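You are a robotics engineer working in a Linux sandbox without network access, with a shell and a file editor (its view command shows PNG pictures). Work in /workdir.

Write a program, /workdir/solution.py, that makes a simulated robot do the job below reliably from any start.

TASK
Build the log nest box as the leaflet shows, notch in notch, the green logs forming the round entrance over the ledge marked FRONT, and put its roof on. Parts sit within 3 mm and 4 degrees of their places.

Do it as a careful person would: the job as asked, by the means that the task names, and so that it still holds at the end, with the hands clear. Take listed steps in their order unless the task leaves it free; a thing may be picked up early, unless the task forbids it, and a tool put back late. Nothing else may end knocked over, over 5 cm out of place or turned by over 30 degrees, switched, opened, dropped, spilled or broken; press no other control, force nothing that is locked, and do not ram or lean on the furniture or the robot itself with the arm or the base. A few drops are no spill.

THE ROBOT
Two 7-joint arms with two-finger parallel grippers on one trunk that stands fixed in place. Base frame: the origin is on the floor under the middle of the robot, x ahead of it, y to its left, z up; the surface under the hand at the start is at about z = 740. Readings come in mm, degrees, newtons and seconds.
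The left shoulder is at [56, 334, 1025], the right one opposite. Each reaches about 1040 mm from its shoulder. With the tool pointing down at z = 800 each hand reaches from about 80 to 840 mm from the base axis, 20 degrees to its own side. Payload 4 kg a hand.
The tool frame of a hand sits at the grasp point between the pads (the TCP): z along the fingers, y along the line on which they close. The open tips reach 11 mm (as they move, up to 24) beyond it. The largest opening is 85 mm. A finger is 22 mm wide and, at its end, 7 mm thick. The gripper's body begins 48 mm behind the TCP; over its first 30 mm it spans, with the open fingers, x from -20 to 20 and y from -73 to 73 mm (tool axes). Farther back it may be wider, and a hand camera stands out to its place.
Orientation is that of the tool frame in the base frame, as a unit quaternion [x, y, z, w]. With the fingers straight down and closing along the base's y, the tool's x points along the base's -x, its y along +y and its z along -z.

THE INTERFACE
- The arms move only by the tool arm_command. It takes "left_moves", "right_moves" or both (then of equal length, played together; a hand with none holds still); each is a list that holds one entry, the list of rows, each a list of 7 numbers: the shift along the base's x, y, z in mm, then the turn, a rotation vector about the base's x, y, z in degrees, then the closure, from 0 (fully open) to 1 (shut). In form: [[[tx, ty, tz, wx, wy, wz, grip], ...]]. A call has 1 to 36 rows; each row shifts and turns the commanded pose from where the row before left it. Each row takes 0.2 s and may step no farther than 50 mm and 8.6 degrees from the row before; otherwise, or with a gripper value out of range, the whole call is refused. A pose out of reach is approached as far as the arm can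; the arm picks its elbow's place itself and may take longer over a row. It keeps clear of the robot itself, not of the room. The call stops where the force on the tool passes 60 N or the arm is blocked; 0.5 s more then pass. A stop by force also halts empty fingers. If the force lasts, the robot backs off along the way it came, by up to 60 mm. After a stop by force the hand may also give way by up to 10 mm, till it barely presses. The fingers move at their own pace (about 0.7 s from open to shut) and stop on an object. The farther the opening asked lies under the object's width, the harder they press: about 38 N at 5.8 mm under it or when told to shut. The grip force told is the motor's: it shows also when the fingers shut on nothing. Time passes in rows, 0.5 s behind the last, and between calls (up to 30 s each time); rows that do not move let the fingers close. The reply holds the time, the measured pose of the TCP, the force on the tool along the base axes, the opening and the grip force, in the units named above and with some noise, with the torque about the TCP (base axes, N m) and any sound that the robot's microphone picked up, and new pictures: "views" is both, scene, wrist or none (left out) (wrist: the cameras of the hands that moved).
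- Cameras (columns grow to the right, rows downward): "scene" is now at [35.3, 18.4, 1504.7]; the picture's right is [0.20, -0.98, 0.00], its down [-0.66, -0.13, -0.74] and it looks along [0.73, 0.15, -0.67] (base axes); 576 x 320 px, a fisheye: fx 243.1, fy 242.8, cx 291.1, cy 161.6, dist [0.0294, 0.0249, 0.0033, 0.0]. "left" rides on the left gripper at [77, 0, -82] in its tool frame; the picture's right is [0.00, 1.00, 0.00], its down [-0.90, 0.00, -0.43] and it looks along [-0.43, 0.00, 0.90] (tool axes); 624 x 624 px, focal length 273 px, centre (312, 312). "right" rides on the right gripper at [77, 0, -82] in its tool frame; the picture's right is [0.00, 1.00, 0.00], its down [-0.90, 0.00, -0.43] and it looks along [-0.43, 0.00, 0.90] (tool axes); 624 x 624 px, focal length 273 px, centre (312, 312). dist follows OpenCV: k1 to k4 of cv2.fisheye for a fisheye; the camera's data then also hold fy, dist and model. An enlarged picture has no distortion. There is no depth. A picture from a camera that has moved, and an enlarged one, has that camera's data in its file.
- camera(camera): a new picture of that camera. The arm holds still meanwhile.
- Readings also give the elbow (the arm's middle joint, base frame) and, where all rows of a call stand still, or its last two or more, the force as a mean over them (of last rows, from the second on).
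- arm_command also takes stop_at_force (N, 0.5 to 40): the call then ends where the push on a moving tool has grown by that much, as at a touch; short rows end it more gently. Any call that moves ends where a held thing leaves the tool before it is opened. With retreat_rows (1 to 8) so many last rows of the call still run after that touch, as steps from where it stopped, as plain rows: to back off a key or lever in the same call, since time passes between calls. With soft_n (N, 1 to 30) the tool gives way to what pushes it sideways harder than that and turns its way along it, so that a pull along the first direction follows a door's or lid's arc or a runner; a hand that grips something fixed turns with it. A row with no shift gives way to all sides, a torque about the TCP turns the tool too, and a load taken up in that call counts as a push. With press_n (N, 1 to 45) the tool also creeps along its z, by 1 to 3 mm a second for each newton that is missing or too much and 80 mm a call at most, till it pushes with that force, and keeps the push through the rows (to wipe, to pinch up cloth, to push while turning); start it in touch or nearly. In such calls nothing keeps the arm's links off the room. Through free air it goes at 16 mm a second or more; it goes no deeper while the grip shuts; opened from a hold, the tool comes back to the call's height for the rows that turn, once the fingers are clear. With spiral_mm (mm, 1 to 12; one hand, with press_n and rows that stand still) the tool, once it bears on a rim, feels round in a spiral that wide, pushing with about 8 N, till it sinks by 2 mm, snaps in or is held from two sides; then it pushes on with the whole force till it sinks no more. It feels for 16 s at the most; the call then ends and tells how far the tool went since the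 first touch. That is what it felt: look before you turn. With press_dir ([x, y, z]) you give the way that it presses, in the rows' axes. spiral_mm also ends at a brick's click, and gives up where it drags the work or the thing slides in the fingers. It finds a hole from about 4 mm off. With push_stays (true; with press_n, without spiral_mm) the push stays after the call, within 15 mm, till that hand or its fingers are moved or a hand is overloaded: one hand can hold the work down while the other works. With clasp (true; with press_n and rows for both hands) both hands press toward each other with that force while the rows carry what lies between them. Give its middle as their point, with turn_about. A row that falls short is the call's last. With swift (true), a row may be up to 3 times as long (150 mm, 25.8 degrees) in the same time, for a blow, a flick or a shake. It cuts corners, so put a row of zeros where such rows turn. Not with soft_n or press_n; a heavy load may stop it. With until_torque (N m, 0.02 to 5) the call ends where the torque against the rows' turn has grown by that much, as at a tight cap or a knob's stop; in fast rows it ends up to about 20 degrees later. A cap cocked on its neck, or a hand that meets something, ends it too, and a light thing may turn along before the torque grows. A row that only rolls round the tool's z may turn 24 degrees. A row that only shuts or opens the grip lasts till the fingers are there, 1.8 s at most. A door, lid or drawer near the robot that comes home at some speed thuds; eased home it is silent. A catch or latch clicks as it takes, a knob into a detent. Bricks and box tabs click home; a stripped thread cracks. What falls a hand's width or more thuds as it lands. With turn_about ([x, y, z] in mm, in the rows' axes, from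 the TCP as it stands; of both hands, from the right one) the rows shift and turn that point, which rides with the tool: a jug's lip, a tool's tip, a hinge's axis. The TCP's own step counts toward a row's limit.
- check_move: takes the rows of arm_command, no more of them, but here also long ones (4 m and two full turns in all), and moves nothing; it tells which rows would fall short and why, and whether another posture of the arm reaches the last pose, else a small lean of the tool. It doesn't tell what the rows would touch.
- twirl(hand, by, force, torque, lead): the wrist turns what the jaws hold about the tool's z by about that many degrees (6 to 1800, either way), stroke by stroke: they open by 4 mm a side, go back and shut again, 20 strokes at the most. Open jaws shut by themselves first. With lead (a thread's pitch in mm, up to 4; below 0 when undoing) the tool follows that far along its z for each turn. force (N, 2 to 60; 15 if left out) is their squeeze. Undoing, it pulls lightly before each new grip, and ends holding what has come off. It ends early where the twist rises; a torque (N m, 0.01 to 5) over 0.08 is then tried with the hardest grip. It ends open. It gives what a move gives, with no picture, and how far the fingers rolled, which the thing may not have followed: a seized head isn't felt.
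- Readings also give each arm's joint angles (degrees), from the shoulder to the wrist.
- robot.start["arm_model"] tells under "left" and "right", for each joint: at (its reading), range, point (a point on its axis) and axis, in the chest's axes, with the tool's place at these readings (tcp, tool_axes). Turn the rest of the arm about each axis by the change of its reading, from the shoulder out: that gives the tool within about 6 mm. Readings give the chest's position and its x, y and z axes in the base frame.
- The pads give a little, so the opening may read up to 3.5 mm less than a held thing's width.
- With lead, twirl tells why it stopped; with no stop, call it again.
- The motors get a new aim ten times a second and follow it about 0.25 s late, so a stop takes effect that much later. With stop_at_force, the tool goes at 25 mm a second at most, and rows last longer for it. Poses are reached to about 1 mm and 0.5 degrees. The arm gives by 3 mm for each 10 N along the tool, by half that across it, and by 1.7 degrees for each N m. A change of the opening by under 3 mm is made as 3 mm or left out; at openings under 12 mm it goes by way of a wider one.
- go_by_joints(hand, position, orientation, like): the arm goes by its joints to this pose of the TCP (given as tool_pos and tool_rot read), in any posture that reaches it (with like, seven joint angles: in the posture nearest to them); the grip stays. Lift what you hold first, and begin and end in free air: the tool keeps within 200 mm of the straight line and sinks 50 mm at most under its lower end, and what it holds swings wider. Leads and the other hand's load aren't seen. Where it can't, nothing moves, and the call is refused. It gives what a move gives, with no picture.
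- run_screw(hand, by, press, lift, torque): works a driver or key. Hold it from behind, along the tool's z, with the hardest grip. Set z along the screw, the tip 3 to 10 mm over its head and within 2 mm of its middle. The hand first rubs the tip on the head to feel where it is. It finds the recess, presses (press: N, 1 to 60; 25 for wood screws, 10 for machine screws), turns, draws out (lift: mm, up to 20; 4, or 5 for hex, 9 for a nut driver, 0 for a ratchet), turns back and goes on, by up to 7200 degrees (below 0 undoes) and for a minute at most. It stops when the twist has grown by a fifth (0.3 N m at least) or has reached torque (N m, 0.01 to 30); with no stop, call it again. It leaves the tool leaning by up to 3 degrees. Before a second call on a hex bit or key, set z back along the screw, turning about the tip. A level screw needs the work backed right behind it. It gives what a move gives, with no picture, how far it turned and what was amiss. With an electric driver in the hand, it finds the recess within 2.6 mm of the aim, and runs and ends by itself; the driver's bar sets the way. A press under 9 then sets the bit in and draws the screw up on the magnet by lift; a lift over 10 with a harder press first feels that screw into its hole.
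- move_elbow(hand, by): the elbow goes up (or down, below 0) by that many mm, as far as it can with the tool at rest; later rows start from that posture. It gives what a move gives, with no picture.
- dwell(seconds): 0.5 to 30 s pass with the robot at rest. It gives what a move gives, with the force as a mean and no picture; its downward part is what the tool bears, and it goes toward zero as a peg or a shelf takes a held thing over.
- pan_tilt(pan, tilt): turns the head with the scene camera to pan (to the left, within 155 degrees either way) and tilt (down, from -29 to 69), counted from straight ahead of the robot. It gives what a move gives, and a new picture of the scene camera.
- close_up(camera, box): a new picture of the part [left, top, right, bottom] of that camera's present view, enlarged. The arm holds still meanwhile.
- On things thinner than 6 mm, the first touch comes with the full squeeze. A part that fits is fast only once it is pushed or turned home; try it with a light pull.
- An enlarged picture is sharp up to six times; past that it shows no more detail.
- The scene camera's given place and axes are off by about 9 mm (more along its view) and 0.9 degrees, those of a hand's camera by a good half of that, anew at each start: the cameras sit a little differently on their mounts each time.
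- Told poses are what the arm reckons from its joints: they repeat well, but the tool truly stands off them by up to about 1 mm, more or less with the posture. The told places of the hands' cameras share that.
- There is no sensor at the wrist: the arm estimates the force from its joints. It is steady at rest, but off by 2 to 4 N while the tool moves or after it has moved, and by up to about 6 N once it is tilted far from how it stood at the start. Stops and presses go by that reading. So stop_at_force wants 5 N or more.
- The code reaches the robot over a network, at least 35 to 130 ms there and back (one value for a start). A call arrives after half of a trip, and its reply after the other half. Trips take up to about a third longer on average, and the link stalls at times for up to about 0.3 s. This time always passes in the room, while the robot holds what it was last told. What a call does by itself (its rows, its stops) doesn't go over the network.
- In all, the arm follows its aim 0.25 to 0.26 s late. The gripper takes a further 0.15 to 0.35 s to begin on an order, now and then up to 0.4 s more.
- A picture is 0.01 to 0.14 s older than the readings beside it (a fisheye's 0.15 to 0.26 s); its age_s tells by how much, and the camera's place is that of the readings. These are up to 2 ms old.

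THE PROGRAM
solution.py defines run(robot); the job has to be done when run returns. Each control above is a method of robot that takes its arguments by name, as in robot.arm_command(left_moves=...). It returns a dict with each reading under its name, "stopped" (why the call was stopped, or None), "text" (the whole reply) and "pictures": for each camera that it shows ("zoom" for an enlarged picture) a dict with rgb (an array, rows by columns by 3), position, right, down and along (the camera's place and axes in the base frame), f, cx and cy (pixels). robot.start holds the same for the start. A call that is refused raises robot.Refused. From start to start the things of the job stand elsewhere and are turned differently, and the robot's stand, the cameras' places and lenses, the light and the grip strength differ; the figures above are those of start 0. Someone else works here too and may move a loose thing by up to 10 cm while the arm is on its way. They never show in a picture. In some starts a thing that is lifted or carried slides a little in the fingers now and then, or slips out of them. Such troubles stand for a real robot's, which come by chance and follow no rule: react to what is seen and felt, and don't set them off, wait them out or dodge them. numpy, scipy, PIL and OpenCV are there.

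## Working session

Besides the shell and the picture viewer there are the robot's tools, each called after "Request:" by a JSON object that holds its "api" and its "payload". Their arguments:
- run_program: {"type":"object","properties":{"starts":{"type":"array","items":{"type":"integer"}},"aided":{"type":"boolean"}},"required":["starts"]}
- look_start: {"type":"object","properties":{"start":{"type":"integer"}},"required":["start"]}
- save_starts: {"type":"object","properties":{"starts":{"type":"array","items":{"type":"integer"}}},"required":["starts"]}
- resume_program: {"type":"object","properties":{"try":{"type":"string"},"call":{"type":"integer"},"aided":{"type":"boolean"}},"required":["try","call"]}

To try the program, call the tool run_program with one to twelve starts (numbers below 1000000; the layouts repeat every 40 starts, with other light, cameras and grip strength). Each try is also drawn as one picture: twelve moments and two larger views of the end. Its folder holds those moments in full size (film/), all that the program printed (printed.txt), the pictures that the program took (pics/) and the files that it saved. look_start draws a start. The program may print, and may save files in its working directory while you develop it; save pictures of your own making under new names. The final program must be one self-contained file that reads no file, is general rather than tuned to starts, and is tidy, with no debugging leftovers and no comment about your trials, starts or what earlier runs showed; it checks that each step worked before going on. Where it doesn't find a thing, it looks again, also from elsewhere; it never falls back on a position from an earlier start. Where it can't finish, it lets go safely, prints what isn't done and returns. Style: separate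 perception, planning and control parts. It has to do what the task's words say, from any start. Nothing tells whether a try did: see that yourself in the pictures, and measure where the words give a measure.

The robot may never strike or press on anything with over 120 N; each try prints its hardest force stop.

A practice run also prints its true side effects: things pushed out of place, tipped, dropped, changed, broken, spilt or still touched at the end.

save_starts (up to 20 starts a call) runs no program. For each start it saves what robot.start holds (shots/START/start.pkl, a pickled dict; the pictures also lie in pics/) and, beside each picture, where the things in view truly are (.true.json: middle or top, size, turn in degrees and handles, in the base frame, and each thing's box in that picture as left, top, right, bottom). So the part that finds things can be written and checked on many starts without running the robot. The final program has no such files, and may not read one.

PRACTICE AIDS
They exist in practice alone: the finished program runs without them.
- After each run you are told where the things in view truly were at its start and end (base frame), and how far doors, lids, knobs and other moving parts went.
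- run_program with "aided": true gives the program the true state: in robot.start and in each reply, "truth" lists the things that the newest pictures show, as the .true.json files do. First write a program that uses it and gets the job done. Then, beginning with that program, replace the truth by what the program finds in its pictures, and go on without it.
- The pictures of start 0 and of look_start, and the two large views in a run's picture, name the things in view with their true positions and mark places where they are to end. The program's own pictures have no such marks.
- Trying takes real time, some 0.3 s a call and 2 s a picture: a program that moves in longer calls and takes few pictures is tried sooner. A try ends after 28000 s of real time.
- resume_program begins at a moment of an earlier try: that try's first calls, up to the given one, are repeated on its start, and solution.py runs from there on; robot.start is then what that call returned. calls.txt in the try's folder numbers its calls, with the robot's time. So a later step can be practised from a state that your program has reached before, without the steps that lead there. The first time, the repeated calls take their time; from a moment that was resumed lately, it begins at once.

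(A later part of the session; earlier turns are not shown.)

Request:
{"api": "run_program", "payload": {"starts": [0,41,43,45,48,50,51,53,54,55,56,57]}}

```text
start 0: the program ran to its end; ended at 1205 s after 385 calls; force stops 0; side effects: none; picture: runs/012_start0/film.png
truly, at the start (base frame, mm): wall log middle [528.0, 248.0, 756.0], turned 4.0 degrees; wall log middle [531.0, 306.0, 756.0], turned -1.0 degrees; wall log middle [518.0, 360.0, 756.0], turned -10.0 degrees; wall log middle [516.0, 424.0, 756.0], turned 0.0 degrees; wall log middle [541.0, 468.0, 756.0], turned -3.0 degrees; wall log middle [515.0, 550.0, 756.0], turned 1.0 degrees; wall log middle [719.0, 229.0, 756.0], turned 11.0 degrees; wall log middle [716.0, 310.0, 756.0], turned 3.0 degrees; entrance log middle [556.0, -48.0, 756.0], turned -12.0 degrees; wall log middle [747.0, 368.0, 756.0], turned -2.0 degrees; wall log middle [711.0, 414.0, 756.0], turned 3.0 degrees; wall log middle [729.0, 465.0, 756.0], turned -2.0 degrees; entrance log middle [544.0, -110.0, 756.0], turned 0.0 degrees; wall log middle [777.0, 514.0, 756.0], turned 7.0 degrees; wall log middle [570.0, -156.0, 756.0], turned -7.0 degrees; wall log middle [573.0, -206.0, 756.0], turned -2.0 degrees
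truly, at the end (base frame, mm): wall log middle [607.0, 100.0, 772.0], turned 90.0 degrees; wall log middle [666.0, 158.0, 789.0], turned 0.0 degrees; wall log middle [649.0, 196.0, 767.0], turned -1.0 degrees; wall log middle [486.0, 162.0, 756.0], turned 60.0 degrees; wall log middle [665.0, 43.0, 854.0], turned 0.0 degrees; wall log middle [723.0, 100.0, 772.0], turned -90.0 degrees; entrance log middle [607.0, 100.0, 838.0], turned 90.0 degrees; wall log middle [723.0, 100.0, 805.0], turned -90.0 degrees; wall log middle [665.0, 158.0, 821.0], turned 0.0 degrees; wall log middle [723.0, 101.0, 838.0], turned -90.0 degrees; entrance log middle [544.0, -110.0, 756.0], turned 0.0 degrees; wall log middle [665.0, 158.0, 854.0], turned 0.0 degrees; wall log middle [607.0, 100.0, 805.0], turned 90.0 degrees; wall log middle [573.0, -206.0, 756.0], turned -2.0 degrees; gable middle [665.0, -421.0, 776.0], turned 131.0 degrees; gable middle [541.0, -261.0, 776.0], turned 2.0 degrees
Not finished: a part could not be set in

start 41: the program did not end by itself; ended at 75 s after 23 calls; force stops 0; side effects: none; picture: runs/012_start41/film.png
truly, at the start (base frame, mm): wall log middle [529.0, 204.0, 756.0], turned 8.0 degrees; wall log middle [547.0, 260.0, 756.0], turned -1.0 degrees; wall log middle [531.0, 300.0, 756.0], turned -1.0 degrees; wall log middle [531.0, 349.0, 756.0], turned -171.0 degrees; wall log middle [543.0, 418.0, 756.0], turned 3.0 degrees; wall log middle [533.0, 490.0, 756.0], turned 14.0 degrees; wall log middle [717.0, 192.0, 756.0], turned -8.0 degrees; wall log middle [765.0, 268.0, 756.0], turned -1.0 degrees; entrance log middle [554.0, -70.0, 756.0], turned 7.0 degrees; wall log middle [725.0, 310.0, 756.0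], turned 2.0 degrees; wall log middle [815.0, 373.0, 756.0], turned -1.0 degrees; wall log middle [729.0, 424.0, 756.0], turned -2.0 degrees; entrance log middle [535.0, -172.0, 756.0], turned -3.0 degrees; wall log middle [723.0, 504.0, 756.0], turned -22.0 degrees; wall log middle [527.0, -223.0, 756.0], turned -1.0 degrees; wall log middle [535.0, -261.0, 756.0], turned 0.0 degrees
truly, at the end (base frame, mm): wall log middle [529.0, 204.0, 756.0], turned 8.0 degrees; wall log middle [547.0, 260.0, 756.0], turned -1.0 degrees; wall log middle [531.0, 300.0, 756.0], turned -1.0 degrees; wall log middle [531.0, 349.0, 756.0], turned -171.0 degrees; wall log middle [543.0, 418.0, 756.0], turned 3.0 degrees; wall log middle [533.0, 490.0, 756.0], turned 14.0 degrees; wall log middle [717.0, 192.0, 756.0], turned -8.0 degrees; wall log middle [765.0, 268.0, 756.0], turned -1.0 degrees; entrance log middle [554.0, -70.0, 756.0], turned 7.0 degrees; wall log middle [725.0, 310.0, 756.0], turned 2.0 degrees; wall log middle [815.0, 373.0, 756.0], turned -1.0 degrees; wall log middle [729.0, 424.0, 756.0], turned -2.0 degrees; entrance log middle [535.0, -172.0, 756.0], turned -3.0 degrees; wall log middle [723.0, 504.0, 756.0], turned -22.0 degrees; wall log middle [527.0, -223.0, 756.0], turned -1.0 degrees; wall log middle [535.0, -261.0, 756.0], turned 0.0 degrees

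start 43: the program ran to its end; ended at 877 s after 319 calls; force stops 0; side effects: none; picture: runs/012_start43/film.png
truly, at the start (base frame, mm): wall log middle [589.0, 153.0, 756.0], turned 1.0 degrees; wall log middle [584.0, 202.0, 756.0], turned -2.0 degrees; wall log middle [579.0, 270.0, 756.0], turned 1.0 degrees; wall log middle [585.0, 311.0, 756.0], turned 0.0 degrees; wall log middle [582.0, 366.0, 756.0], turned 1.0 degrees; wall log middle [560.0, 425.0, 756.0], turned -7.0 degrees; wall log middle [770.0, 143.0, 756.0], turned -15.0 degrees; wall log middle [780.0, 207.0, 756.0], turned -1.0 degrees; entrance log middle [641.0, -151.0, 756.0], turned -2.0 degrees; wall log middle [786.0, 257.0, 756.0], turned -3.0 degrees; wall log middle [782.0, 309.0, 756.0], turned 1.0 degrees; wall log middle [772.0, 363.0, 756.0], turned 3.0 degrees; entrance log middle [590.0, -211.0, 756.0], turned -12.0 degrees; wall log middle [819.0, 438.0, 756.0], turned -9.0 degrees; wall log middle [575.0, -266.0, 756.0], turned 0.0 degrees; wall log middle [586.0, -318.0, 756.0], turned 11.0 degrees
truly, at the end (base frame, mm): wall log middle [716.0, -59.0, 886.0], turned 0.0 degrees; wall log middle [716.0, 58.0, 854.0], turned 0.0 degrees; wall log middle [657.0, 0.0, 772.0], turned -90.0 degrees; wall log middle [716.0, -58.0, 789.0], turned 0.0 degrees; entrance log middle [658.0, -1.0, 837.0], turned 90.0 degrees; wall log middle [658.0, 0.0, 805.0], turned -90.0 degrees; wall log middle [716.0, -58.0, 854.0], turned 0.0 degrees; entrance log middle [658.0, -1.0, 870.0], turned 90.0 degrees; wall log middle [716.0, 57.0, 886.0], turned 0.0 degrees; wall log middle [716.0, -59.0, 821.0], turned 0.0 degrees; gable middle [774.0, 0.0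, 922.0], turned -90.0 degrees; gable middle [658.0, -1.0, 922.0], turned 90.0 degrees; nest box roof middle [715.0, -1.0, 940.0], turned -89.0 degrees

start 45: the program ran to its end; ended at 619 s after 209 calls; force stops 0; side effects: none; picture: runs/012_start45/film.png
truly, at the start (base frame, mm): wall log middle [593.0, 118.0, 756.0], turned 0.0 degrees; wall log middle [585.0, 172.0, 756.0], turned 0.0 degrees; wall log middle [585.0, 209.0, 756.0], turned -1.0 degrees; wall log middle [560.0, 259.0, 756.0], turned 6.0 degrees; wall log middle [586.0, 308.0, 756.0], turned -3.0 degrees; wall log middle [595.0, 357.0, 756.0], turned 0.0 degrees; wall log middle [695.0, 69.0, 756.0], turned 5.0 degrees; wall log middle [787.0, 150.0, 756.0], turned 2.0 degrees; entrance log middle [602.0, -185.0, 756.0], turned -14.0 degrees; wall log middle [794.0, 206.0, 756.0], turned -2.0 degrees; wall log middle [841.0, 267.0, 756.0], turned -2.0 degrees; wall log middle [788.0, 322.0, 756.0], turned 3.0 degrees; entrance log middle [585.0, -257.0, 756.0], turned -1.0 degrees; wall log middle [815.0, 382.0, 756.0], turned -9.0 degrees; wall log middle [564.0, -301.0, 756.0], turned -5.0 degrees; wall log middle [576.0, -374.0, 756.0], turned 1.0 degrees
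truly, at the end (base frame, mm): wall log middle [716.0, -109.0, 789.0], turned 0.0 degrees; wall log middle [585.0, 172.0, 756.0], turned 0.0 degrees; wall log middle [585.0, 209.0, 756.0], turned -1.0 degrees; wall log middle [774.0, -51.0, 805.0], turned 90.0 degrees; wall log middle [658.0, -50.0, 772.0], turned -90.0 degrees; wall log middle [716.0, -109.0, 854.0], turned 0.0 degrees; wall log middle [774.0, -51.0, 772.0], turned 90.0 degrees; wall log middle [773.0, -50.0, 838.0], turned 90.0 degrees; entrance log middle [657.0, -50.0, 838.0], turned -90.0 degrees; wall log middle [716.0, 7.0, 789.0], turned 0.0 degrees; wall log middle [715.0, 7.0, 821.0], turned 0.0 degrees; wall log middle [715.0, -109.0, 821.0], turned 0.0 degrees; entrance log middle [658.0, -51.0, 870.0], turned 90.0 degrees; wall log middle [716.0, 8.0, 854.0], turned 0.0 degrees; wall log middle [658.0, -50.0, 805.0], turned -90.0 degrees; wall log middle [774.0, -51.0, 870.0], turned 90.0 degrees
Not finished: no part that fits is within reach

start 48: the program ran to its end; ended at 593 s after 222 calls; force stops 0; side effects: none; picture: runs/012_start48/film.png
truly, at the start (base frame, mm): wall log middle [542.0, 125.0, 756.0], turned 5.0 degrees; wall log middle [539.0, 194.0, 756.0], turned -16.0 degrees; wall log middle [524.0, 267.0, 756.0], turned 0.0 degrees; wall log middle [517.0, 320.0, 756.0], turned -4.0 degrees; wall log middle [518.0, 378.0, 756.0], turned -1.0 degrees; wall log middle [545.0, 443.0, 756.0], turned 16.0 degrees; wall log middle [724.0, 124.0, 756.0], turned 5.0 degrees; wall log middle [721.0, 195.0, 756.0], turned -11.0 degrees; entrance log middle [520.0, -139.0, 756.0], turned 6.0 degrees; wall log middle [714.0, 268.0, 756.0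], turned 1.0 degrees; wall log middle [724.0, 314.0, 756.0], turned -4.0 degrees; wall log middle [713.0, 358.0, 756.0], turned -2.0 degrees; entrance log middle [525.0, -213.0, 756.0], turned 10.0 degrees; wall log middle [748.0, 420.0, 756.0], turned -3.0 degrees; wall log middle [508.0, -270.0, 756.0], turned -1.0 degrees; wall log middle [535.0, -311.0, 756.0], turned 0.0 degrees
truly, at the end (base frame, mm): wall log middle [608.0, 0.0, 772.0], turned -90.0 degrees; wall log middle [608.0, -1.0, 805.0], turned -90.0 degrees; wall log middle [666.0, 58.0, 821.0], turned 0.0 degrees; wall log middle [666.0, 58.0, 854.0], turned 0.0 degrees; wall log middle [665.0, 58.0, 789.0], turned 0.0 degrees; entrance log middle [608.0, 0.0, 837.0], turned 90.0 degrees; wall log middle [665.0, -58.0, 789.0], turned 0.0 degrees; wall log middle [666.0, -58.0, 821.0], turned 0.0 degrees; wall log middle [666.0, 58.0, 886.0], turned 0.0 degrees; entrance log middle [608.0, 0.0, 870.0], turned -90.0 degrees; wall log middle [665.0, -58.0, 854.0], turned 0.0 degrees; wall log middle [666.0, -58.0, 886.0], turned 0.0 degrees; gable middle [608.0, 0.0, 922.0], turned 90.0 degrees; gable middle [724.0, -1.0, 922.0], turned -90.0 degrees; nest box roof middle [665.0, 0.0, 940.0], turned -91.0 degrees

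start 50: the program ran to its end; ended at 730 s after 221 calls; force stops 0; side effects: none; picture: runs/012_start50/film.png
truly, at the start (base frame, mm): wall log middle [546.0, 95.0, 756.0], turned -9.0 degrees; wall log middle [519.0, 159.0, 756.0], turned -6.0 degrees; wall log middle [519.0, 211.0, 756.0], turned 5.0 degrees; wall log middle [521.0, 273.0, 756.0], turned -1.0 degrees; wall log middle [540.0, 318.0, 756.0], turned -4.0 degrees; wall log middle [559.0, 410.0, 756.0], turned -6.0 degrees; wall log middle [762.0, 96.0, 756.0], turned 3.0 degrees; wall log middle [757.0, 168.0, 756.0], turned -2.0 degrees; entrance log middle [518.0, -173.0, 756.0], turned 8.0 degrees; wall log middle [714.0, 222.0, 756.0], turned -1.0 degrees; wall log middle [707.0, 268.0, 756.0], turned -2.0 degrees; wall log middle [730.0, 313.0, 756.0], turned 1.0 degrees; entrance log middle [528.0, -256.0, 756.0], turned -2.0 degrees; wall log middle [779.0, 390.0, 756.0], turned -4.0 degrees; wall log middle [533.0, -306.0, 756.0], turned 4.0 degrees; wall log middle [587.0, -365.0, 756.0], turned -5.0 degrees
truly, at the end (base frame, mm): wall log middle [724.0, -50.0, 772.0], turned 90.0 degrees; wall log middle [723.0, -49.0, 805.0], turned 90.0 degrees; wall log middle [630.0, 68.0, 764.0], turned 33.0 degrees; wall log middle [724.0, -50.0, 838.0], turned 90.0 degrees; wall log middle [607.0, -50.0, 805.0], turned -90.0 degrees; wall log middle [559.0, 410.0, 756.0], turned -6.0 degrees; wall log middle [665.0, -108.0, 789.0], turned 0.0 degrees; wall log middle [607.0, -50.0, 772.0], turned -90.0 degrees; entrance log middle [608.0, -51.0, 838.0], turned -90.0 degrees; wall log middle [666.0, 8.0, 789.0], turned 0.0 degrees; wall log middle [665.0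, 8.0, 821.0], turned 0.0 degrees; wall log middle [666.0, 8.0, 854.0], turned 0.0 degrees; entrance log middle [528.0, -256.0, 756.0], turned -2.0 degrees; wall log middle [665.0, -109.0, 854.0], turned 0.0 degrees; wall log middle [574.0, -620.0, 756.0], turned -30.0 degrees; gable middle [747.0, -180.0, 776.0], turned -167.0 degrees
Not finished: no part that fits is within reach

start 51: the program ran to its end; ended at 949 s after 328 calls; force stops 0; side effects: none; picture: runs/012_start51/film.png
truly, at the start (base frame, mm): wall log middle [530.0, 237.0, 756.0], turned 13.0 degrees; wall log middle [547.0, 298.0, 756.0], turned 1.0 degrees; wall log middle [531.0, 343.0, 756.0], turned 1.0 degrees; wall log middle [531.0, 405.0, 756.0], turned 6.0 degrees; wall log middle [544.0, 459.0, 756.0], turned -1.0 degrees; wall log middle [537.0, 557.0, 756.0], turned 31.0 degrees; wall log middle [758.0, 240.0, 756.0], turned 4.0 degrees; wall log middle [791.0, 319.0, 756.0], turned 3.0 degrees; entrance log middle [511.0, -36.0, 756.0], turned -10.0 degrees; wall log middle [723.0, 365.0, 756.0], turned -2.0 degrees; wall log middle [824.0, 417.0, 756.0], turned -4.0 degrees; wall log middle [746.0, 469.0, 756.0], turned 5.0 degrees; entrance log middle [536.0, -121.0, 756.0], turned 1.0 degrees; wall log middle [736.0, 534.0, 756.0], turned 9.0 degrees; wall log middle [548.0, -167.0, 756.0], turned 4.0 degrees; wall log middle [526.0, -236.0, 756.0], turned 11.0 degrees
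truly, at the end (base frame, mm): wall log middle [608.0, 100.0, 772.0], turned 90.0 degrees; wall log middle [665.0, 158.0, 789.0], turned 0.0 degrees; wall log middle [666.0, 42.0, 789.0], turned 0.0 degrees; wall log middle [666.0, 42.0, 821.0], turned 0.0 degrees; wall log middle [666.0, 157.0, 854.0], turned 0.0 degrees; wall log middle [665.0, 158.0, 886.0], turned 0.0 degrees; wall log middle [666.0, 41.0, 854.0], turned 0.0 degrees; entrance log middle [608.0, 100.0, 837.0], turned 90.0 degrees; wall log middle [666.0, 158.0, 821.0], turned 0.0 degrees; entrance log middle [607.0, 100.0, 870.0], turned -90.0 degrees; wall log middle [608.0, 100.0, 805.0], turned 90.0 degrees; wall log middle [665.0, 42.0, 886.0], turned 0.0 degrees; gable middle [723.0, 100.0, 922.0], turned -90.0 degrees; gable middle [607.0, 100.0, 922.0], turned -90.0 degrees; nest box roof middle [665.0, 100.0, 940.0], turned -90.0 degrees

start 53: the program ran to its end; ended at 518 s after 200 calls; force stops 0; side effects: none; picture: runs/012_start53/film.png
truly, at the start (base frame, mm): wall log middle [594.0, 175.0, 756.0], turned -178.0 degrees; wall log middle [595.0, 242.0, 756.0], turned -12.0 degrees; wall log middle [566.0, 309.0, 756.0], turned 5.0 degrees; wall log middle [588.0, 361.0, 756.0], turned 6.0 degrees; wall log middle [586.0, 421.0, 756.0], turned 3.0 degrees; wall log middle [574.0, 496.0, 756.0], turned 8.0 degrees; wall log middle [784.0, 191.0, 756.0], turned -19.0 degrees; wall log middle [796.0, 261.0, 756.0], turned -3.0 degrees; entrance log middle [607.0, -72.0, 756.0], turned 4.0 degrees; wall log middle [825.0, 322.0, 756.0], turned -1.0 degrees; wall log middle [770.0, 364.0, 756.0], turned -3.0 degrees; wall log middle [853.0, 406.0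, 756.0], turned 1.0 degrees; entrance log middle [578.0, -149.0, 756.0], turned -4.0 degrees; wall log middle [777.0, 489.0, 756.0], turned 5.0 degrees; wall log middle [587.0, -201.0, 756.0], turned -4.0 degrees; wall log middle [569.0, -271.0, 756.0], turned 3.0 degrees
truly, at the end (base frame, mm): wall log middle [716.0, 108.0, 789.0], turned -180.0 degrees; wall log middle [658.0, 50.0, 805.0], turned -90.0 degrees; wall log middle [715.0, 108.0, 821.0], turned 0.0 degrees; wall log middle [716.0, 108.0, 854.0], turned 0.0 degrees; wall log middle [716.0, -8.0, 854.0], turned 0.0 degrees; wall log middle [658.0, 50.0, 772.0], turned -90.0 degrees; wall log middle [716.0, -8.0, 789.0], turned 0.0 degrees; entrance log middle [657.0, 50.0, 837.0], turned 90.0 degrees; wall log middle [715.0, -8.0, 886.0], turned 0.0 degrees; wall log middle [715.0, 108.0, 886.0], turned 0.0 degrees; entrance log middle [657.0, 50.0, 870.0], turned -90.0 degrees; wall log middle [716.0, -8.0, 821.0], turned 0.0 degrees; gable middle [773.0, 51.0, 922.0], turned -90.0 degrees; gable middle [656.0, 51.0, 922.0], turned 90.0 degrees; nest box roof middle [715.0, 51.0, 940.0], turned -90.0 degrees

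start 54: the program ran to its end; ended at 326 s after 111 calls; force stops 0; side effects: none; picture: runs/012_start54/film.png
truly, at the start (base frame, mm): wall log middle [534.0, 163.0, 756.0], turned 2.0 degrees; wall log middle [527.0, 217.0, 756.0], turned -3.0 degrees; wall log middle [524.0, 269.0, 756.0], turned -4.0 degrees; wall log middle [518.0, 320.0, 756.0], turned 3.0 degrees; wall log middle [538.0, 363.0, 756.0], turned 2.0 degrees; wall log middle [582.0, 476.0, 756.0], turned 0.0 degrees; wall log middle [727.0, 133.0, 756.0], turned -7.0 degrees; wall log middle [755.0, 186.0, 756.0], turned 1.0 degrees; entrance log middle [533.0, -127.0, 756.0], turned -6.0 degrees; wall log middle [769.0, 249.0, 756.0], turned -5.0 degrees; wall log middle [747.0, 303.0, 756.0], turned -7.0 degrees; wall log middle [770.0, 363.0, 756.0], turned 10.0 degrees; entrance log middle [529.0, -204.0, 756.0], turned -2.0 degrees; wall log middle [771.0, 443.0, 756.0], turned 13.0 degrees; wall log middle [540.0, -263.0, 756.0], turned -5.0 degrees; wall log middle [537.0, -315.0, 756.0], turned 4.0 degrees
truly, at the end (base frame, mm): wall log middle [723.0, -1.0, 772.0], turned 90.0 degrees; wall log middle [665.0, -59.0, 789.0], turned 0.0 degrees; wall log middle [523.0, 270.0, 756.0], turned 0.0 degrees; wall log middle [518.0, 320.0, 756.0], turned 3.0 degrees; wall log middle [538.0, 363.0, 756.0], turned 2.0 degrees; wall log middle [582.0, 476.0, 756.0], turned 0.0 degrees; wall log middle [607.0, -1.0, 772.0], turned -90.0 degrees; wall log middle [665.0, 57.0, 789.0], turned 0.0 degrees; entrance log middle [533.0, -127.0, 756.0], turned -6.0 degrees; wall log middle [607.0, -1.0, 805.0], turned -90.0 degrees; wall log middle [665.0, 57.0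, 822.0], turned 0.0 degrees; wall log middle [770.0, 363.0, 756.0], turned 10.0 degrees; entrance log middle [529.0, -204.0, 756.0], turned -2.0 degrees; wall log middle [771.0, 443.0, 756.0], turned 13.0 degrees; wall log middle [723.0, -1.0, 805.0], turned -90.0 degrees; wall log middle [665.0, -59.0, 822.0], turned 0.0 degrees
Not finished: no part that fits is within reach

start 55: the program ran to its end; ended at 536 s after 201 calls; force stops 0; side effects: none; picture: runs/012_start55/film.png
truly, at the start (base frame, mm): wall log middle [536.0, 236.0, 756.0], turned -7.0 degrees; wall log middle [526.0, 301.0, 756.0], turned -8.0 degrees; wall log middle [534.0, 358.0, 756.0], turned 7.0 degrees; wall log middle [535.0, 411.0, 756.0], turned 0.0 degrees; wall log middle [542.0, 475.0, 756.0], turned 3.0 degrees; wall log middle [587.0, 566.0, 756.0], turned -4.0 degrees; wall log middle [726.0, 259.0, 756.0], turned 8.0 degrees; wall log middle [717.0, 310.0, 756.0], turned 179.0 degrees; entrance log middle [568.0, -44.0, 756.0], turned -16.0 degrees; wall log middle [741.0, 360.0, 756.0], turned -6.0 degrees; wall log middle [719.0, 420.0, 756.0], turned -2.0 degrees; wall log middle [730.0, 463.0, 756.0], turned 1.0 degrees; entrance log middle [535.0, -107.0, 756.0], turned -1.0 degrees; wall log middle [779.0, 527.0, 756.0], turned 9.0 degrees; wall log middle [575.0, -156.0, 756.0], turned 9.0 degrees; wall log middle [541.0, -212.0, 756.0], turned -5.0 degrees
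truly, at the end (base frame, mm): wall log middle [608.0, 100.0, 772.0], turned 90.0 degrees; wall log middle [666.0, 42.0, 789.0], turned 0.0 degrees; wall log middle [665.0, 158.0, 821.0], turned 0.0 degrees; wall log middle [665.0, 42.0, 821.0], turned 0.0 degrees; wall log middle [665.0, 159.0, 854.0], turned 0.0 degrees; wall log middle [666.0, 42.0, 886.0], turned 0.0 degrees; wall log middle [666.0, 158.0, 789.0], turned -180.0 degrees; entrance log middle [607.0, 100.0, 837.0], turned -90.0 degrees; wall log middle [665.0, 43.0, 854.0], turned 0.0 degrees; entrance log middle [607.0, 100.0, 870.0], turned -90.0 degrees; wall log middle [666.0, 158.0, 886.0], turned 0.0 degrees; wall log middle [607.0, 100.0, 805.0], turned 90.0 degrees; gable middle [724.0, 100.0, 922.0], turned -90.0 degrees; gable middle [608.0, 99.0, 922.0], turned 90.0 degrees; nest box roof middle [665.0, 100.0, 940.0], turned -90.0 degrees

start 56: the program ran to its end; ended at 535 s after 165 calls; force stops 0; side effects: none; picture: runs/012_start56/film.png
truly, at the start (base frame, mm): wall log middle [538.0, 257.0, 756.0], turned -9.0 degrees; wall log middle [522.0, 314.0, 756.0], turned -4.0 degrees; wall log middle [513.0, 367.0, 756.0], turned -3.0 degrees; wall log middle [535.0, 411.0, 756.0], turned 0.0 degrees; wall log middle [510.0, 459.0, 756.0], turned -7.0 degrees; wall log middle [515.0, 537.0, 756.0], turned 2.0 degrees; wall log middle [740.0, 250.0, 756.0], turned -10.0 degrees; wall log middle [770.0, 316.0, 756.0], turned -2.0 degrees; entrance log middle [523.0, -30.0, 756.0], turned 1.0 degrees; wall log middle [818.0, 365.0, 756.0], turned 4.0 degrees; wall log middle [719.0, 418.0, 756.0], turned 1.0 degrees; wall log middle [695.0, 469.0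, 756.0], turned 5.0 degrees; entrance log middle [516.0, -91.0, 756.0], turned 8.0 degrees; wall log middle [699.0, 567.0, 756.0], turned 7.0 degrees; wall log middle [515.0, -165.0, 756.0], turned -6.0 degrees; wall log middle [518.0, -215.0, 756.0], turned 2.0 degrees
truly, at the end (base frame, mm): wall log middle [608.0, 100.0, 772.0], turned -90.0 degrees; wall log middle [666.0, 158.0, 789.0], turned 0.0 degrees; wall log middle [608.0, 99.0, 805.0], turned -90.0 degrees; wall log middle [666.0, 41.0, 821.0], turned 0.0 degrees; wall log middle [665.0, 158.0, 854.0], turned 0.0 degrees; wall log middle [515.0, 537.0, 756.0], turned 2.0 degrees; wall log middle [723.0, 100.0, 772.0], turned -90.0 degrees; entrance log middle [608.0, 100.0, 838.0], turned 90.0 degrees; wall log middle [724.0, 99.0, 805.0], turned -90.0 degrees; wall log middle [666.0, 157.0, 821.0], turned 0.0 degrees; wall log middle [666.0, 42.0, 854.0], turned 0.0 degrees; entrance log middle [516.0, -91.0, 756.0], turned 8.0 degrees; wall log middle [699.0, 567.0, 756.0], turned 7.0 degrees; wall log middle [575.0, -160.0, 756.0], turned -7.0 degrees; wall log middle [723.0, 100.0, 838.0], turned -90.0 degrees; gable middle [533.0, -285.0, 776.0], turned -8.0 degrees
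Not finished: no part that fits is within reach

start 57: the program ran to its end; ended at 1078 s after 294 calls; force stops 0; side effects: none; picture: runs/012_start57/film.png
truly, at the start (base frame, mm): wall log middle [544.0, 81.0, 756.0], turned -6.0 degrees; wall log middle [530.0, 139.0, 756.0], turned -7.0 degrees; wall log middle [534.0, 196.0, 756.0], turned 5.0 degrees; wall log middle [545.0, 260.0, 756.0], turned -13.0 degrees; wall log middle [525.0, 322.0, 756.0], turned -4.0 degrees; wall log middle [541.0, 393.0, 756.0], turned -13.0 degrees; wall log middle [761.0, 91.0, 756.0], turned 10.0 degrees; wall log middle [741.0, 151.0, 756.0], turned -3.0 degrees; entrance log middle [522.0, -180.0, 756.0], turned 4.0 degrees; wall log middle [737.0, 207.0, 756.0], turned 3.0 degrees; wall log middle [743.0, 257.0, 756.0], turned 4.0 degrees; wall log middle [857.0, 316.0, 756.0], turned 1.0 degrees; entrance log middle [535.0, -257.0, 756.0], turned -1.0 degrees; wall log middle [747.0, 403.0, 756.0], turned 6.0 degrees; wall log middle [529.0, -300.0, 756.0], turned -3.0 degrees; wall log middle [516.0, -363.0, 756.0], turned 14.0 degrees
truly, at the end (base frame, mm): wall log middle [724.0, -50.0, 772.0], turned 90.0 degrees; wall log middle [723.0, -50.0, 805.0], turned 90.0 degrees; wall log middle [723.0, -51.0, 838.0], turned 90.0 degrees; wall log middle [608.0, -50.0, 772.0], turned -90.0 degrees; wall log middle [607.0, -51.0, 805.0], turned -90.0 degrees; wall log middle [665.0, 8.0, 821.0], turned 0.0 degrees; wall log middle [666.0, -108.0, 789.0], turned 0.0 degrees; wall log middle [665.0, 8.0, 789.0], turned 0.0 degrees; entrance log middle [607.0, -51.0, 838.0], turned -90.0 degrees; wall log middle [665.0, 7.0, 854.0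], turned 0.0 degrees; wall log middle [664.0, -109.0, 854.0], turned 0.0 degrees; entrance log middle [535.0, -257.0, 756.0], turned -1.0 degrees; wall log middle [747.0, 403.0, 756.0], turned 6.0 degrees; wall log middle [529.0, -300.0, 756.0], turned -3.0 degrees; wall log middle [516.0, -363.0, 756.0], turned 14.0 degrees; gable middle [544.0, -512.0, 776.0], turned -72.0 degrees
Not finished: no part that fits is within reach
```

```bash
cd /workdir; cat ev.sh; cat runs/012_start41/printed.txt | tail -20; ls runs/012_start41; tail -5 runs/012_start41/trace.txt; tail -3 runs/012_start41/calls.txt; sh ev.sh 012 | cut -c1-230
```

```text
# notable events of a run batch
for d in runs/$1_*; do echo "== $d $(tail -1 $d/printed.txt | cut -c1-80)"; grep -E "DROPPED|found|gone|PUT|borne|spiral|relay|grip True|set True|${2:-XXXX}" $d/trace.txt | cut -c1-${3:-130}; done
calls.txt
film
film.png
pics
printed.txt
solution.py
trace.txt
12 left [-1.2 -0.8  2.8 -0.2  0.5 -0.1] [665.2  51.3 738.4] -0.06
23 right [-3.7  3.7  0.1  0.  -0.  -0.4] [664.7  50.9 739.5] 0.17
21 69.0 s arm_command
22 72.1 s arm_command
23 75.1 s arm_command
== runs/012_start0 Not finished: a part could not be set in
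30 DROPPED at [719.3 168.9 831.3]
36 found WALLFLAT [747. 237. 750.] [ 0. -0.] -1 r0.89 missing []
135 DROPPED at [718.7 370.8 839.4]
141 found wall [717. 426. 756.] [-0. -0.] -17 r0.83 missing []
167 DROPPED at [664.1 161.9 911.4]
173 found  missing ['wall']
178 found  missing ['wall']
184 found wall [650. 212. 756.] [0. 0.] 3 r0.55 missing []
211 DROPPED at [644.7 268.7 910.9]
217 found WALLFLAT [644. 335. 750.] [ 0. -0.] -42 r0.90 missing ['wall']
222 found  missing ['wall']
228 found WALLFLAT [733. 256. 750.] [-0. -0.] -1 r0.62 missing []
252 found  missing ['wall']
257 found  missing ['wall']
263 found WALLFLAT [666. 254. 750.] [-0.  0.] -0 r0.62 missing []
270 found  missing ['wall']
275 found  missing ['wall']
281 found WALLFLAT [733. 255. 750.] [-0. -0.] -1 r0.60 missing []
288 found wall [759.  36. 756.] [ 0. -0.] -90 r1.00 missing []
288 relay wall right [759.4  36.1] [ 89.8  38.  180. ] [81.6 -0.  16.7] 36.0 [725.7 339.6 756. ]
296 found  missing ['wall']
301 found  missing ['wall']
307 found WALLFLAT [739. 254. 750.] [-0. -0.] -0 r0.56 missing []
314 found WALLFLAT [771. -37. 750.] [-0. -0.] -66 r0.99 missing []
314 relay roof right [ 791.3 -217.3] [  3.  30. 180.] [-18.9   0.   96.1] 38.0 [575.8 370.1 740. ]
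332 found  missing ['wall']
337 found WALLFLAT [648. 216. 750.] [-0.  0.] 4 r0.57 missing []
337 relay roof left [575.8 370.1] [ 60.  10. 180.] [-2.4 -0.  95.4] 38.0 [695.8 369.7 740. ]
343 DROPPED at [572.9 366.8 881.5]
349 found roof [577. 364. 740.] [-0. -0.] 60 r0.86 missing []
349 relay roof left [577.3 363.7] [ 59.5  10.  180. ] [-2.4 -0.  95.4] 38.0 [695.8 369.7 740. ]
358 relay roof left [695.8 369.7] [ -0.  10. 180.] [-2.4  0.  95.4] 38.0 [695.8 369.7 740. ]
367 relay roof left [695.8 369.7] [ -0.  10. 180.] [-2.4  0.  95.4] 38.0 [695.8 369.7 740. ]
376 relay roof left [695.8 369.7] [ -0.  10. 180.] [-2.4  0.  95.4] 38.0 [695.8 369.7 740. ]
== runs/012_start41 
== runs/012_start43 
65 DROPPED at [ 552.8 -264.7  817.7]
72 found WALLFLAT [808.  46. 750.] [-0.  0.] -85 r0.93 missing []
72 relay WALLFLAT left [808.5  45.8] [-84.9  38.  180. ] [-82.    0.   18.4] 48.0 [746.8 540.2 750. ]
79 found  missing ['wall']
84 found wall [ 575. -260.  756.] [ 0. -0.] -10 r0.82 missing []
108 DROPPED at [652.  202.2 851.1]
114 found WALLFLAT [629. 243. 750.] [0. 0.] 8 r0.71 missing []
196   borne [ 0.2 -0.4  1.5 -0.3 -0.2 -0.3] [-2.3  0.8 14. ]
224 DROPPED at [711.7 -63.4 944.6]
230 found WALLFLAT [ 718. -128.  750.] [-0.  0.] -1 r0.82 missing []
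230 relay WALLFLAT left [ 717.8 -128. ] [ -0.7  38.  180. ] [-82.    0.   18.4] 48.0 [ 566.3 -209.6  750. ]
247 DROPPED at [ 539.5 -117.3  928.4]
254 found WALLFLAT [ 552. -115.  750.] [ 0. -0.] -16 r0.92 missing []
280 relay gable right [ 588.2 -396.6] [ 11.8  10.  180. ] [-2.4  0.  35.5] 36.0 [ 566.2 -299.6  756. ]
== runs/012_start45 Not finished: no part that fits is within reach
78 found wall [551. 307. 756.] [ 0. -0.] -2 r0.82 missing []
85 DROPPED at [ 609.4 -181.   855.4]
91 found down [ 583. -264.  756.] [0. 0.] -3 r0.90; WALLFLAT [ 597. -235.  750.] [-0. -0.] -4 r0.78 missing []
91 relay down right [ 582.9 -264.1] [ -2.6  -0.  180. ] [24.  0. 29.] 36.0 [ 594.8 -319.7  756. ]
182 relay wall right [ 577.3 -374. ] [  1.   0. 180.] [-73.  -0.  15.] 36.0 [ 714.6 -619.8  756. ]
== runs/012_start48 
31 found wall [760. 135. 756.] [-0.  0.] 4 r0.79 missing []
172 relay wall right [ 536.8 -309.6] [  0.4  -0.  180. ] [73.  0. 15.] 27.0 [ 664.3 -420.   756. ]
210   borne [ 1.1 -0.6  1.7 -0.2 -0.5 -0.2] [-0.5 -1.  14. ]
== runs/012_start50 Not finished: no part that fits is within reach
85 DROPPED at [704.  268.2 817.3]
91 found wall [730. 316. 756.] [-0. -0.] -0 r0.90; WALLFLAT [706. 289. 750.] [ 0. -0.] -0 r0.81 missing []
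131 DROPPED at [636.9  53.  897.1]
138 found WALLFLAT [ 580. -392.  750.] [0. 0.] -6 r0.67 missing []
138 relay wall right [ 586.7 -363.5] [ -5.5   0.  180. ] [24.  0. 29.] 36.0 [ 573.8 -619.8  756. ]
154 found wall [620. 118. 756.] [0. 0.] 78 r0.80 missing []
161 found  missing ['wall']
166 found  missing ['wall']
172 found  missing ['wall']
178 found  missing ['wall']
184 found  missing ['wall']
== runs/012_start51 
30 DROPPED at [719.4 199.4 827.8]
36 found WALLFLAT [728. 235. 750.] [-0. -0.] -16 r0.90 missing []
68 DROPPED at [525.3 236.5 817. ]
75 found wall [530. 233. 756.] [-0. -0.] 10 r0.84 missing []
167 DROPPED at [544.4 457.5 817.6]
173 found wall [809.  74. 756.] [-0.  0.] -52 r0.93 missing []
173 relay wall left [809.4  73.7] [-52.  38. 180.] [64.4  0.  16.7] 36.0 [755.  429.2 756. ]
179 found  missing ['wall']
184 found wall [541. 460. 756.] [0. 0.] 3 r0.80 missing []
218 DROPPED at [ 557.4 -121.5  818.9]
225 found GREENFLAT [540. -96. 750.] [ 0. -0.] 1 r0.90 missing []
264 DROPPED at [ 494.8 -243.1  820.1]
271 found WALLFLAT [ 524. -260.  750.] [ 0. -0.] 7 r0.85 missing []
306   borne [ 0.3  0.9  1.4  0.3  0.4 -0.1] [-0.6 -2.  13.5]
== runs/012_start53 
178   borne [-0.4  0.9 -0.3  0.3  0.3 -0.1] [-2.2  1.1 13. ]
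== runs/012_start54 Not finished: no part that fits is within reach
104 DROPPED at [518.7 268.7 818.3]
111 found WALLFLAT [814. -55. 750.] [-0.  0.] -55 r0.73 missing []
== runs/012_start55 
== runs/012_start56 Not finished: no part that fits is within reach
59 found  missing ['wall']
64 found  missing ['wall']
70 found  missing ['wall']
76 found  missing ['wall']
82 found  missing ['wall']
== runs/012_start57 Not finished: no part that fits is within reach
28 found GREENFLAT [ 881. -412.  750.] [-0. -0.] 123 r0.73; wall [ 548. -504.  756.] [ 0. -0.] -73 r0.69 missing ['wall', 'down', 
33 found wall [760.  88. 756.] [ 0. -0.] 10 r0.71; wall [545.  77. 756.] [-0. -0.] -6 r0.58 missing ['down', 'wall', 'gable', 'roo
39 found wall [544.  82. 756.] [ 0. -0.] -6 r0.93; wall [761.  91. 756.] [ 0. -0.] 10 r0.93; down [ 535. -257.  756.] [-0. -0.] -1
45 found  missing ['down', 'wall', 'gable', 'roof']
51 found down [ 535. -257.  756.] [ 0. -0.] -1 r0.84; WALLFLAT [ 529. -304.  750.] [ 0. -0.] -3 r0.44 missing ['gable', 'roof']
55 found  missing ['up', 'gable', 'roof']
60 found  missing ['up', 'wall', 'gable', 'roof']
66 found wall [ 530. -299.  756.] [ 0. -0.] -2 r0.83; up [ 523. -179.  756.] [-0.  0.] 5 r0.74 missing ['gable', 'roof']
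72 found  missing ['up', 'down', 'wall', 'gable', 'roof']
78 found down [ 535. -257.  756.] [ 0. -0.] -1 r0.82; up [ 522. -180.  756.] [0. 0.] 4 r0.75; WALLFLAT [ 529. -305.  750.] [ 0. -0
85 found  missing ['up', 'down', 'wall', 'gable', 'roof']
90 found  missing ['up', 'down', 'wall', 'gable', 'roof']
96 found up [ 523. -179.  756.] [-0.  0.] 4 r0.78; down [ 535. -256.  756.] [-0. -0.] -1 r0.70; wall [ 530. -299.  756.] [-0. -0.]
102 found  missing ['up', 'wall', 'gable', 'roof']
108 found up [ 522. -179.  756.] [ 0. -0.] 4 r0.74 missing ['wall', 'gable', 'roof']
116   set True [-0.5 -1.2  6.6  0.1  0.2 -0.1] [-0.1 -0.6  0.4]
117   borne [-0.4 -1.2  6.5 -0.2  0.  -0.2] [-3.7 -2.6 13. ]
119   set True [-0.6 -0.6  6.5 -0.2  0.  -0.2] [-0.4 -0.3  0.9]
120   borne [-0.4 -0.7  6.5 -0.4 -0.3 -0.1] [-2.3 -2.  13.2]
122   set True [-0.1 -0.   6.8  0.3 -0.1 -0.1] [ 1.2 -0.4  1.6]
123   borne [ 0.  -0.1  6.7  0.1 -0.3 -0.1] [-3.7 -2.5 13.4]
125   set True [ 0.1 -0.8  6.1 -0.1  0.1 -0. ] [-0.2  0.3  1.2]
126   borne [ 0.2 -0.8  6.1 -0.3 -0.2  0. ] [-1.2  0.  13.8]
166   set True [ 0.3 -1.  12.  -0.3 -0.2  0.2] [-0.9  0.1  1.3]
167   borne [ 0.7 -1.2  8.2 -0.6  0.2  0.2] [-1.8 -0.3 13.1]
169   set True [ 0.  -0.7  8.4 -0.3 -0.2  0.1] [-1.5  0.1  2.2]
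170   borne [ 0.6 -1.   6.6 -0.6 -0.8  0.1] [-2.6 -0.7 13.5]
173   borne [ 0.4 -1.   8.  -0.4  0.  -0.1] [-2.7 -1.6 13.6]
175   set True [-0.2 -1.   8.3  0.1 -0.1  0. ] [-2.  -0.3  0.5]
176   borne [ 0.4 -1.3  7.9 -0.1 -0.3  0. ] [-4.8 -2.4 13.4]
207   borne [ 1.  -0.3  0.5 -0.2  0.4  0.2] [-1.4  0.  13.6]
218   borne [-0.2 -1.9  6.5 -0.6 -0.3 -0.3] [-0.3 -0.2 13.2]
220   set True [ 0.3 -0.4  7.2  0.  -0.1  0.3] [0.8 0.3 2.3]
221   borne [ 0.7 -1.   6.7 -0.3 -0.4  0.3] [ 0.3 -0.1 14.1]
223   set True [ 0.3 -0.3  6.9 -0.2 -0.4 -0.2] [-1.2  1.   1.5]
224   borne [ 0.2 -0.8  6.5 -0.2 -0.3 -0.2] [-1.4  0.8 13.4]
226   set True [-0.1 -0.5  6.9 -0.4 -0.3 -0.1] [-1.3 -0.1  0.8]
227   borne [ 0.5 -1.3  6.4 -0.3 -0.5 -0.1] [-1.8 -0.4 14. ]
255 DROPPED at [852.8 316.5 820.4]
261 found wall [ 734. -220.  756.] [ 0. -0.] 87 r0.99; wall [860. 314. 756.] [-0. -0.] 4 r0.82 missing ['gable', 'roof']
266 found GABLEFLAT [ 530. -308.  750.] [-0.  0.] 1 r0.59 missing ['roof']
272 found  missing ['wall', 'gable', 'roof']
278 found  missing ['wall', 'gable', 'roof']
284 found  missing ['down', 'wall', 'gable', 'roof']
```

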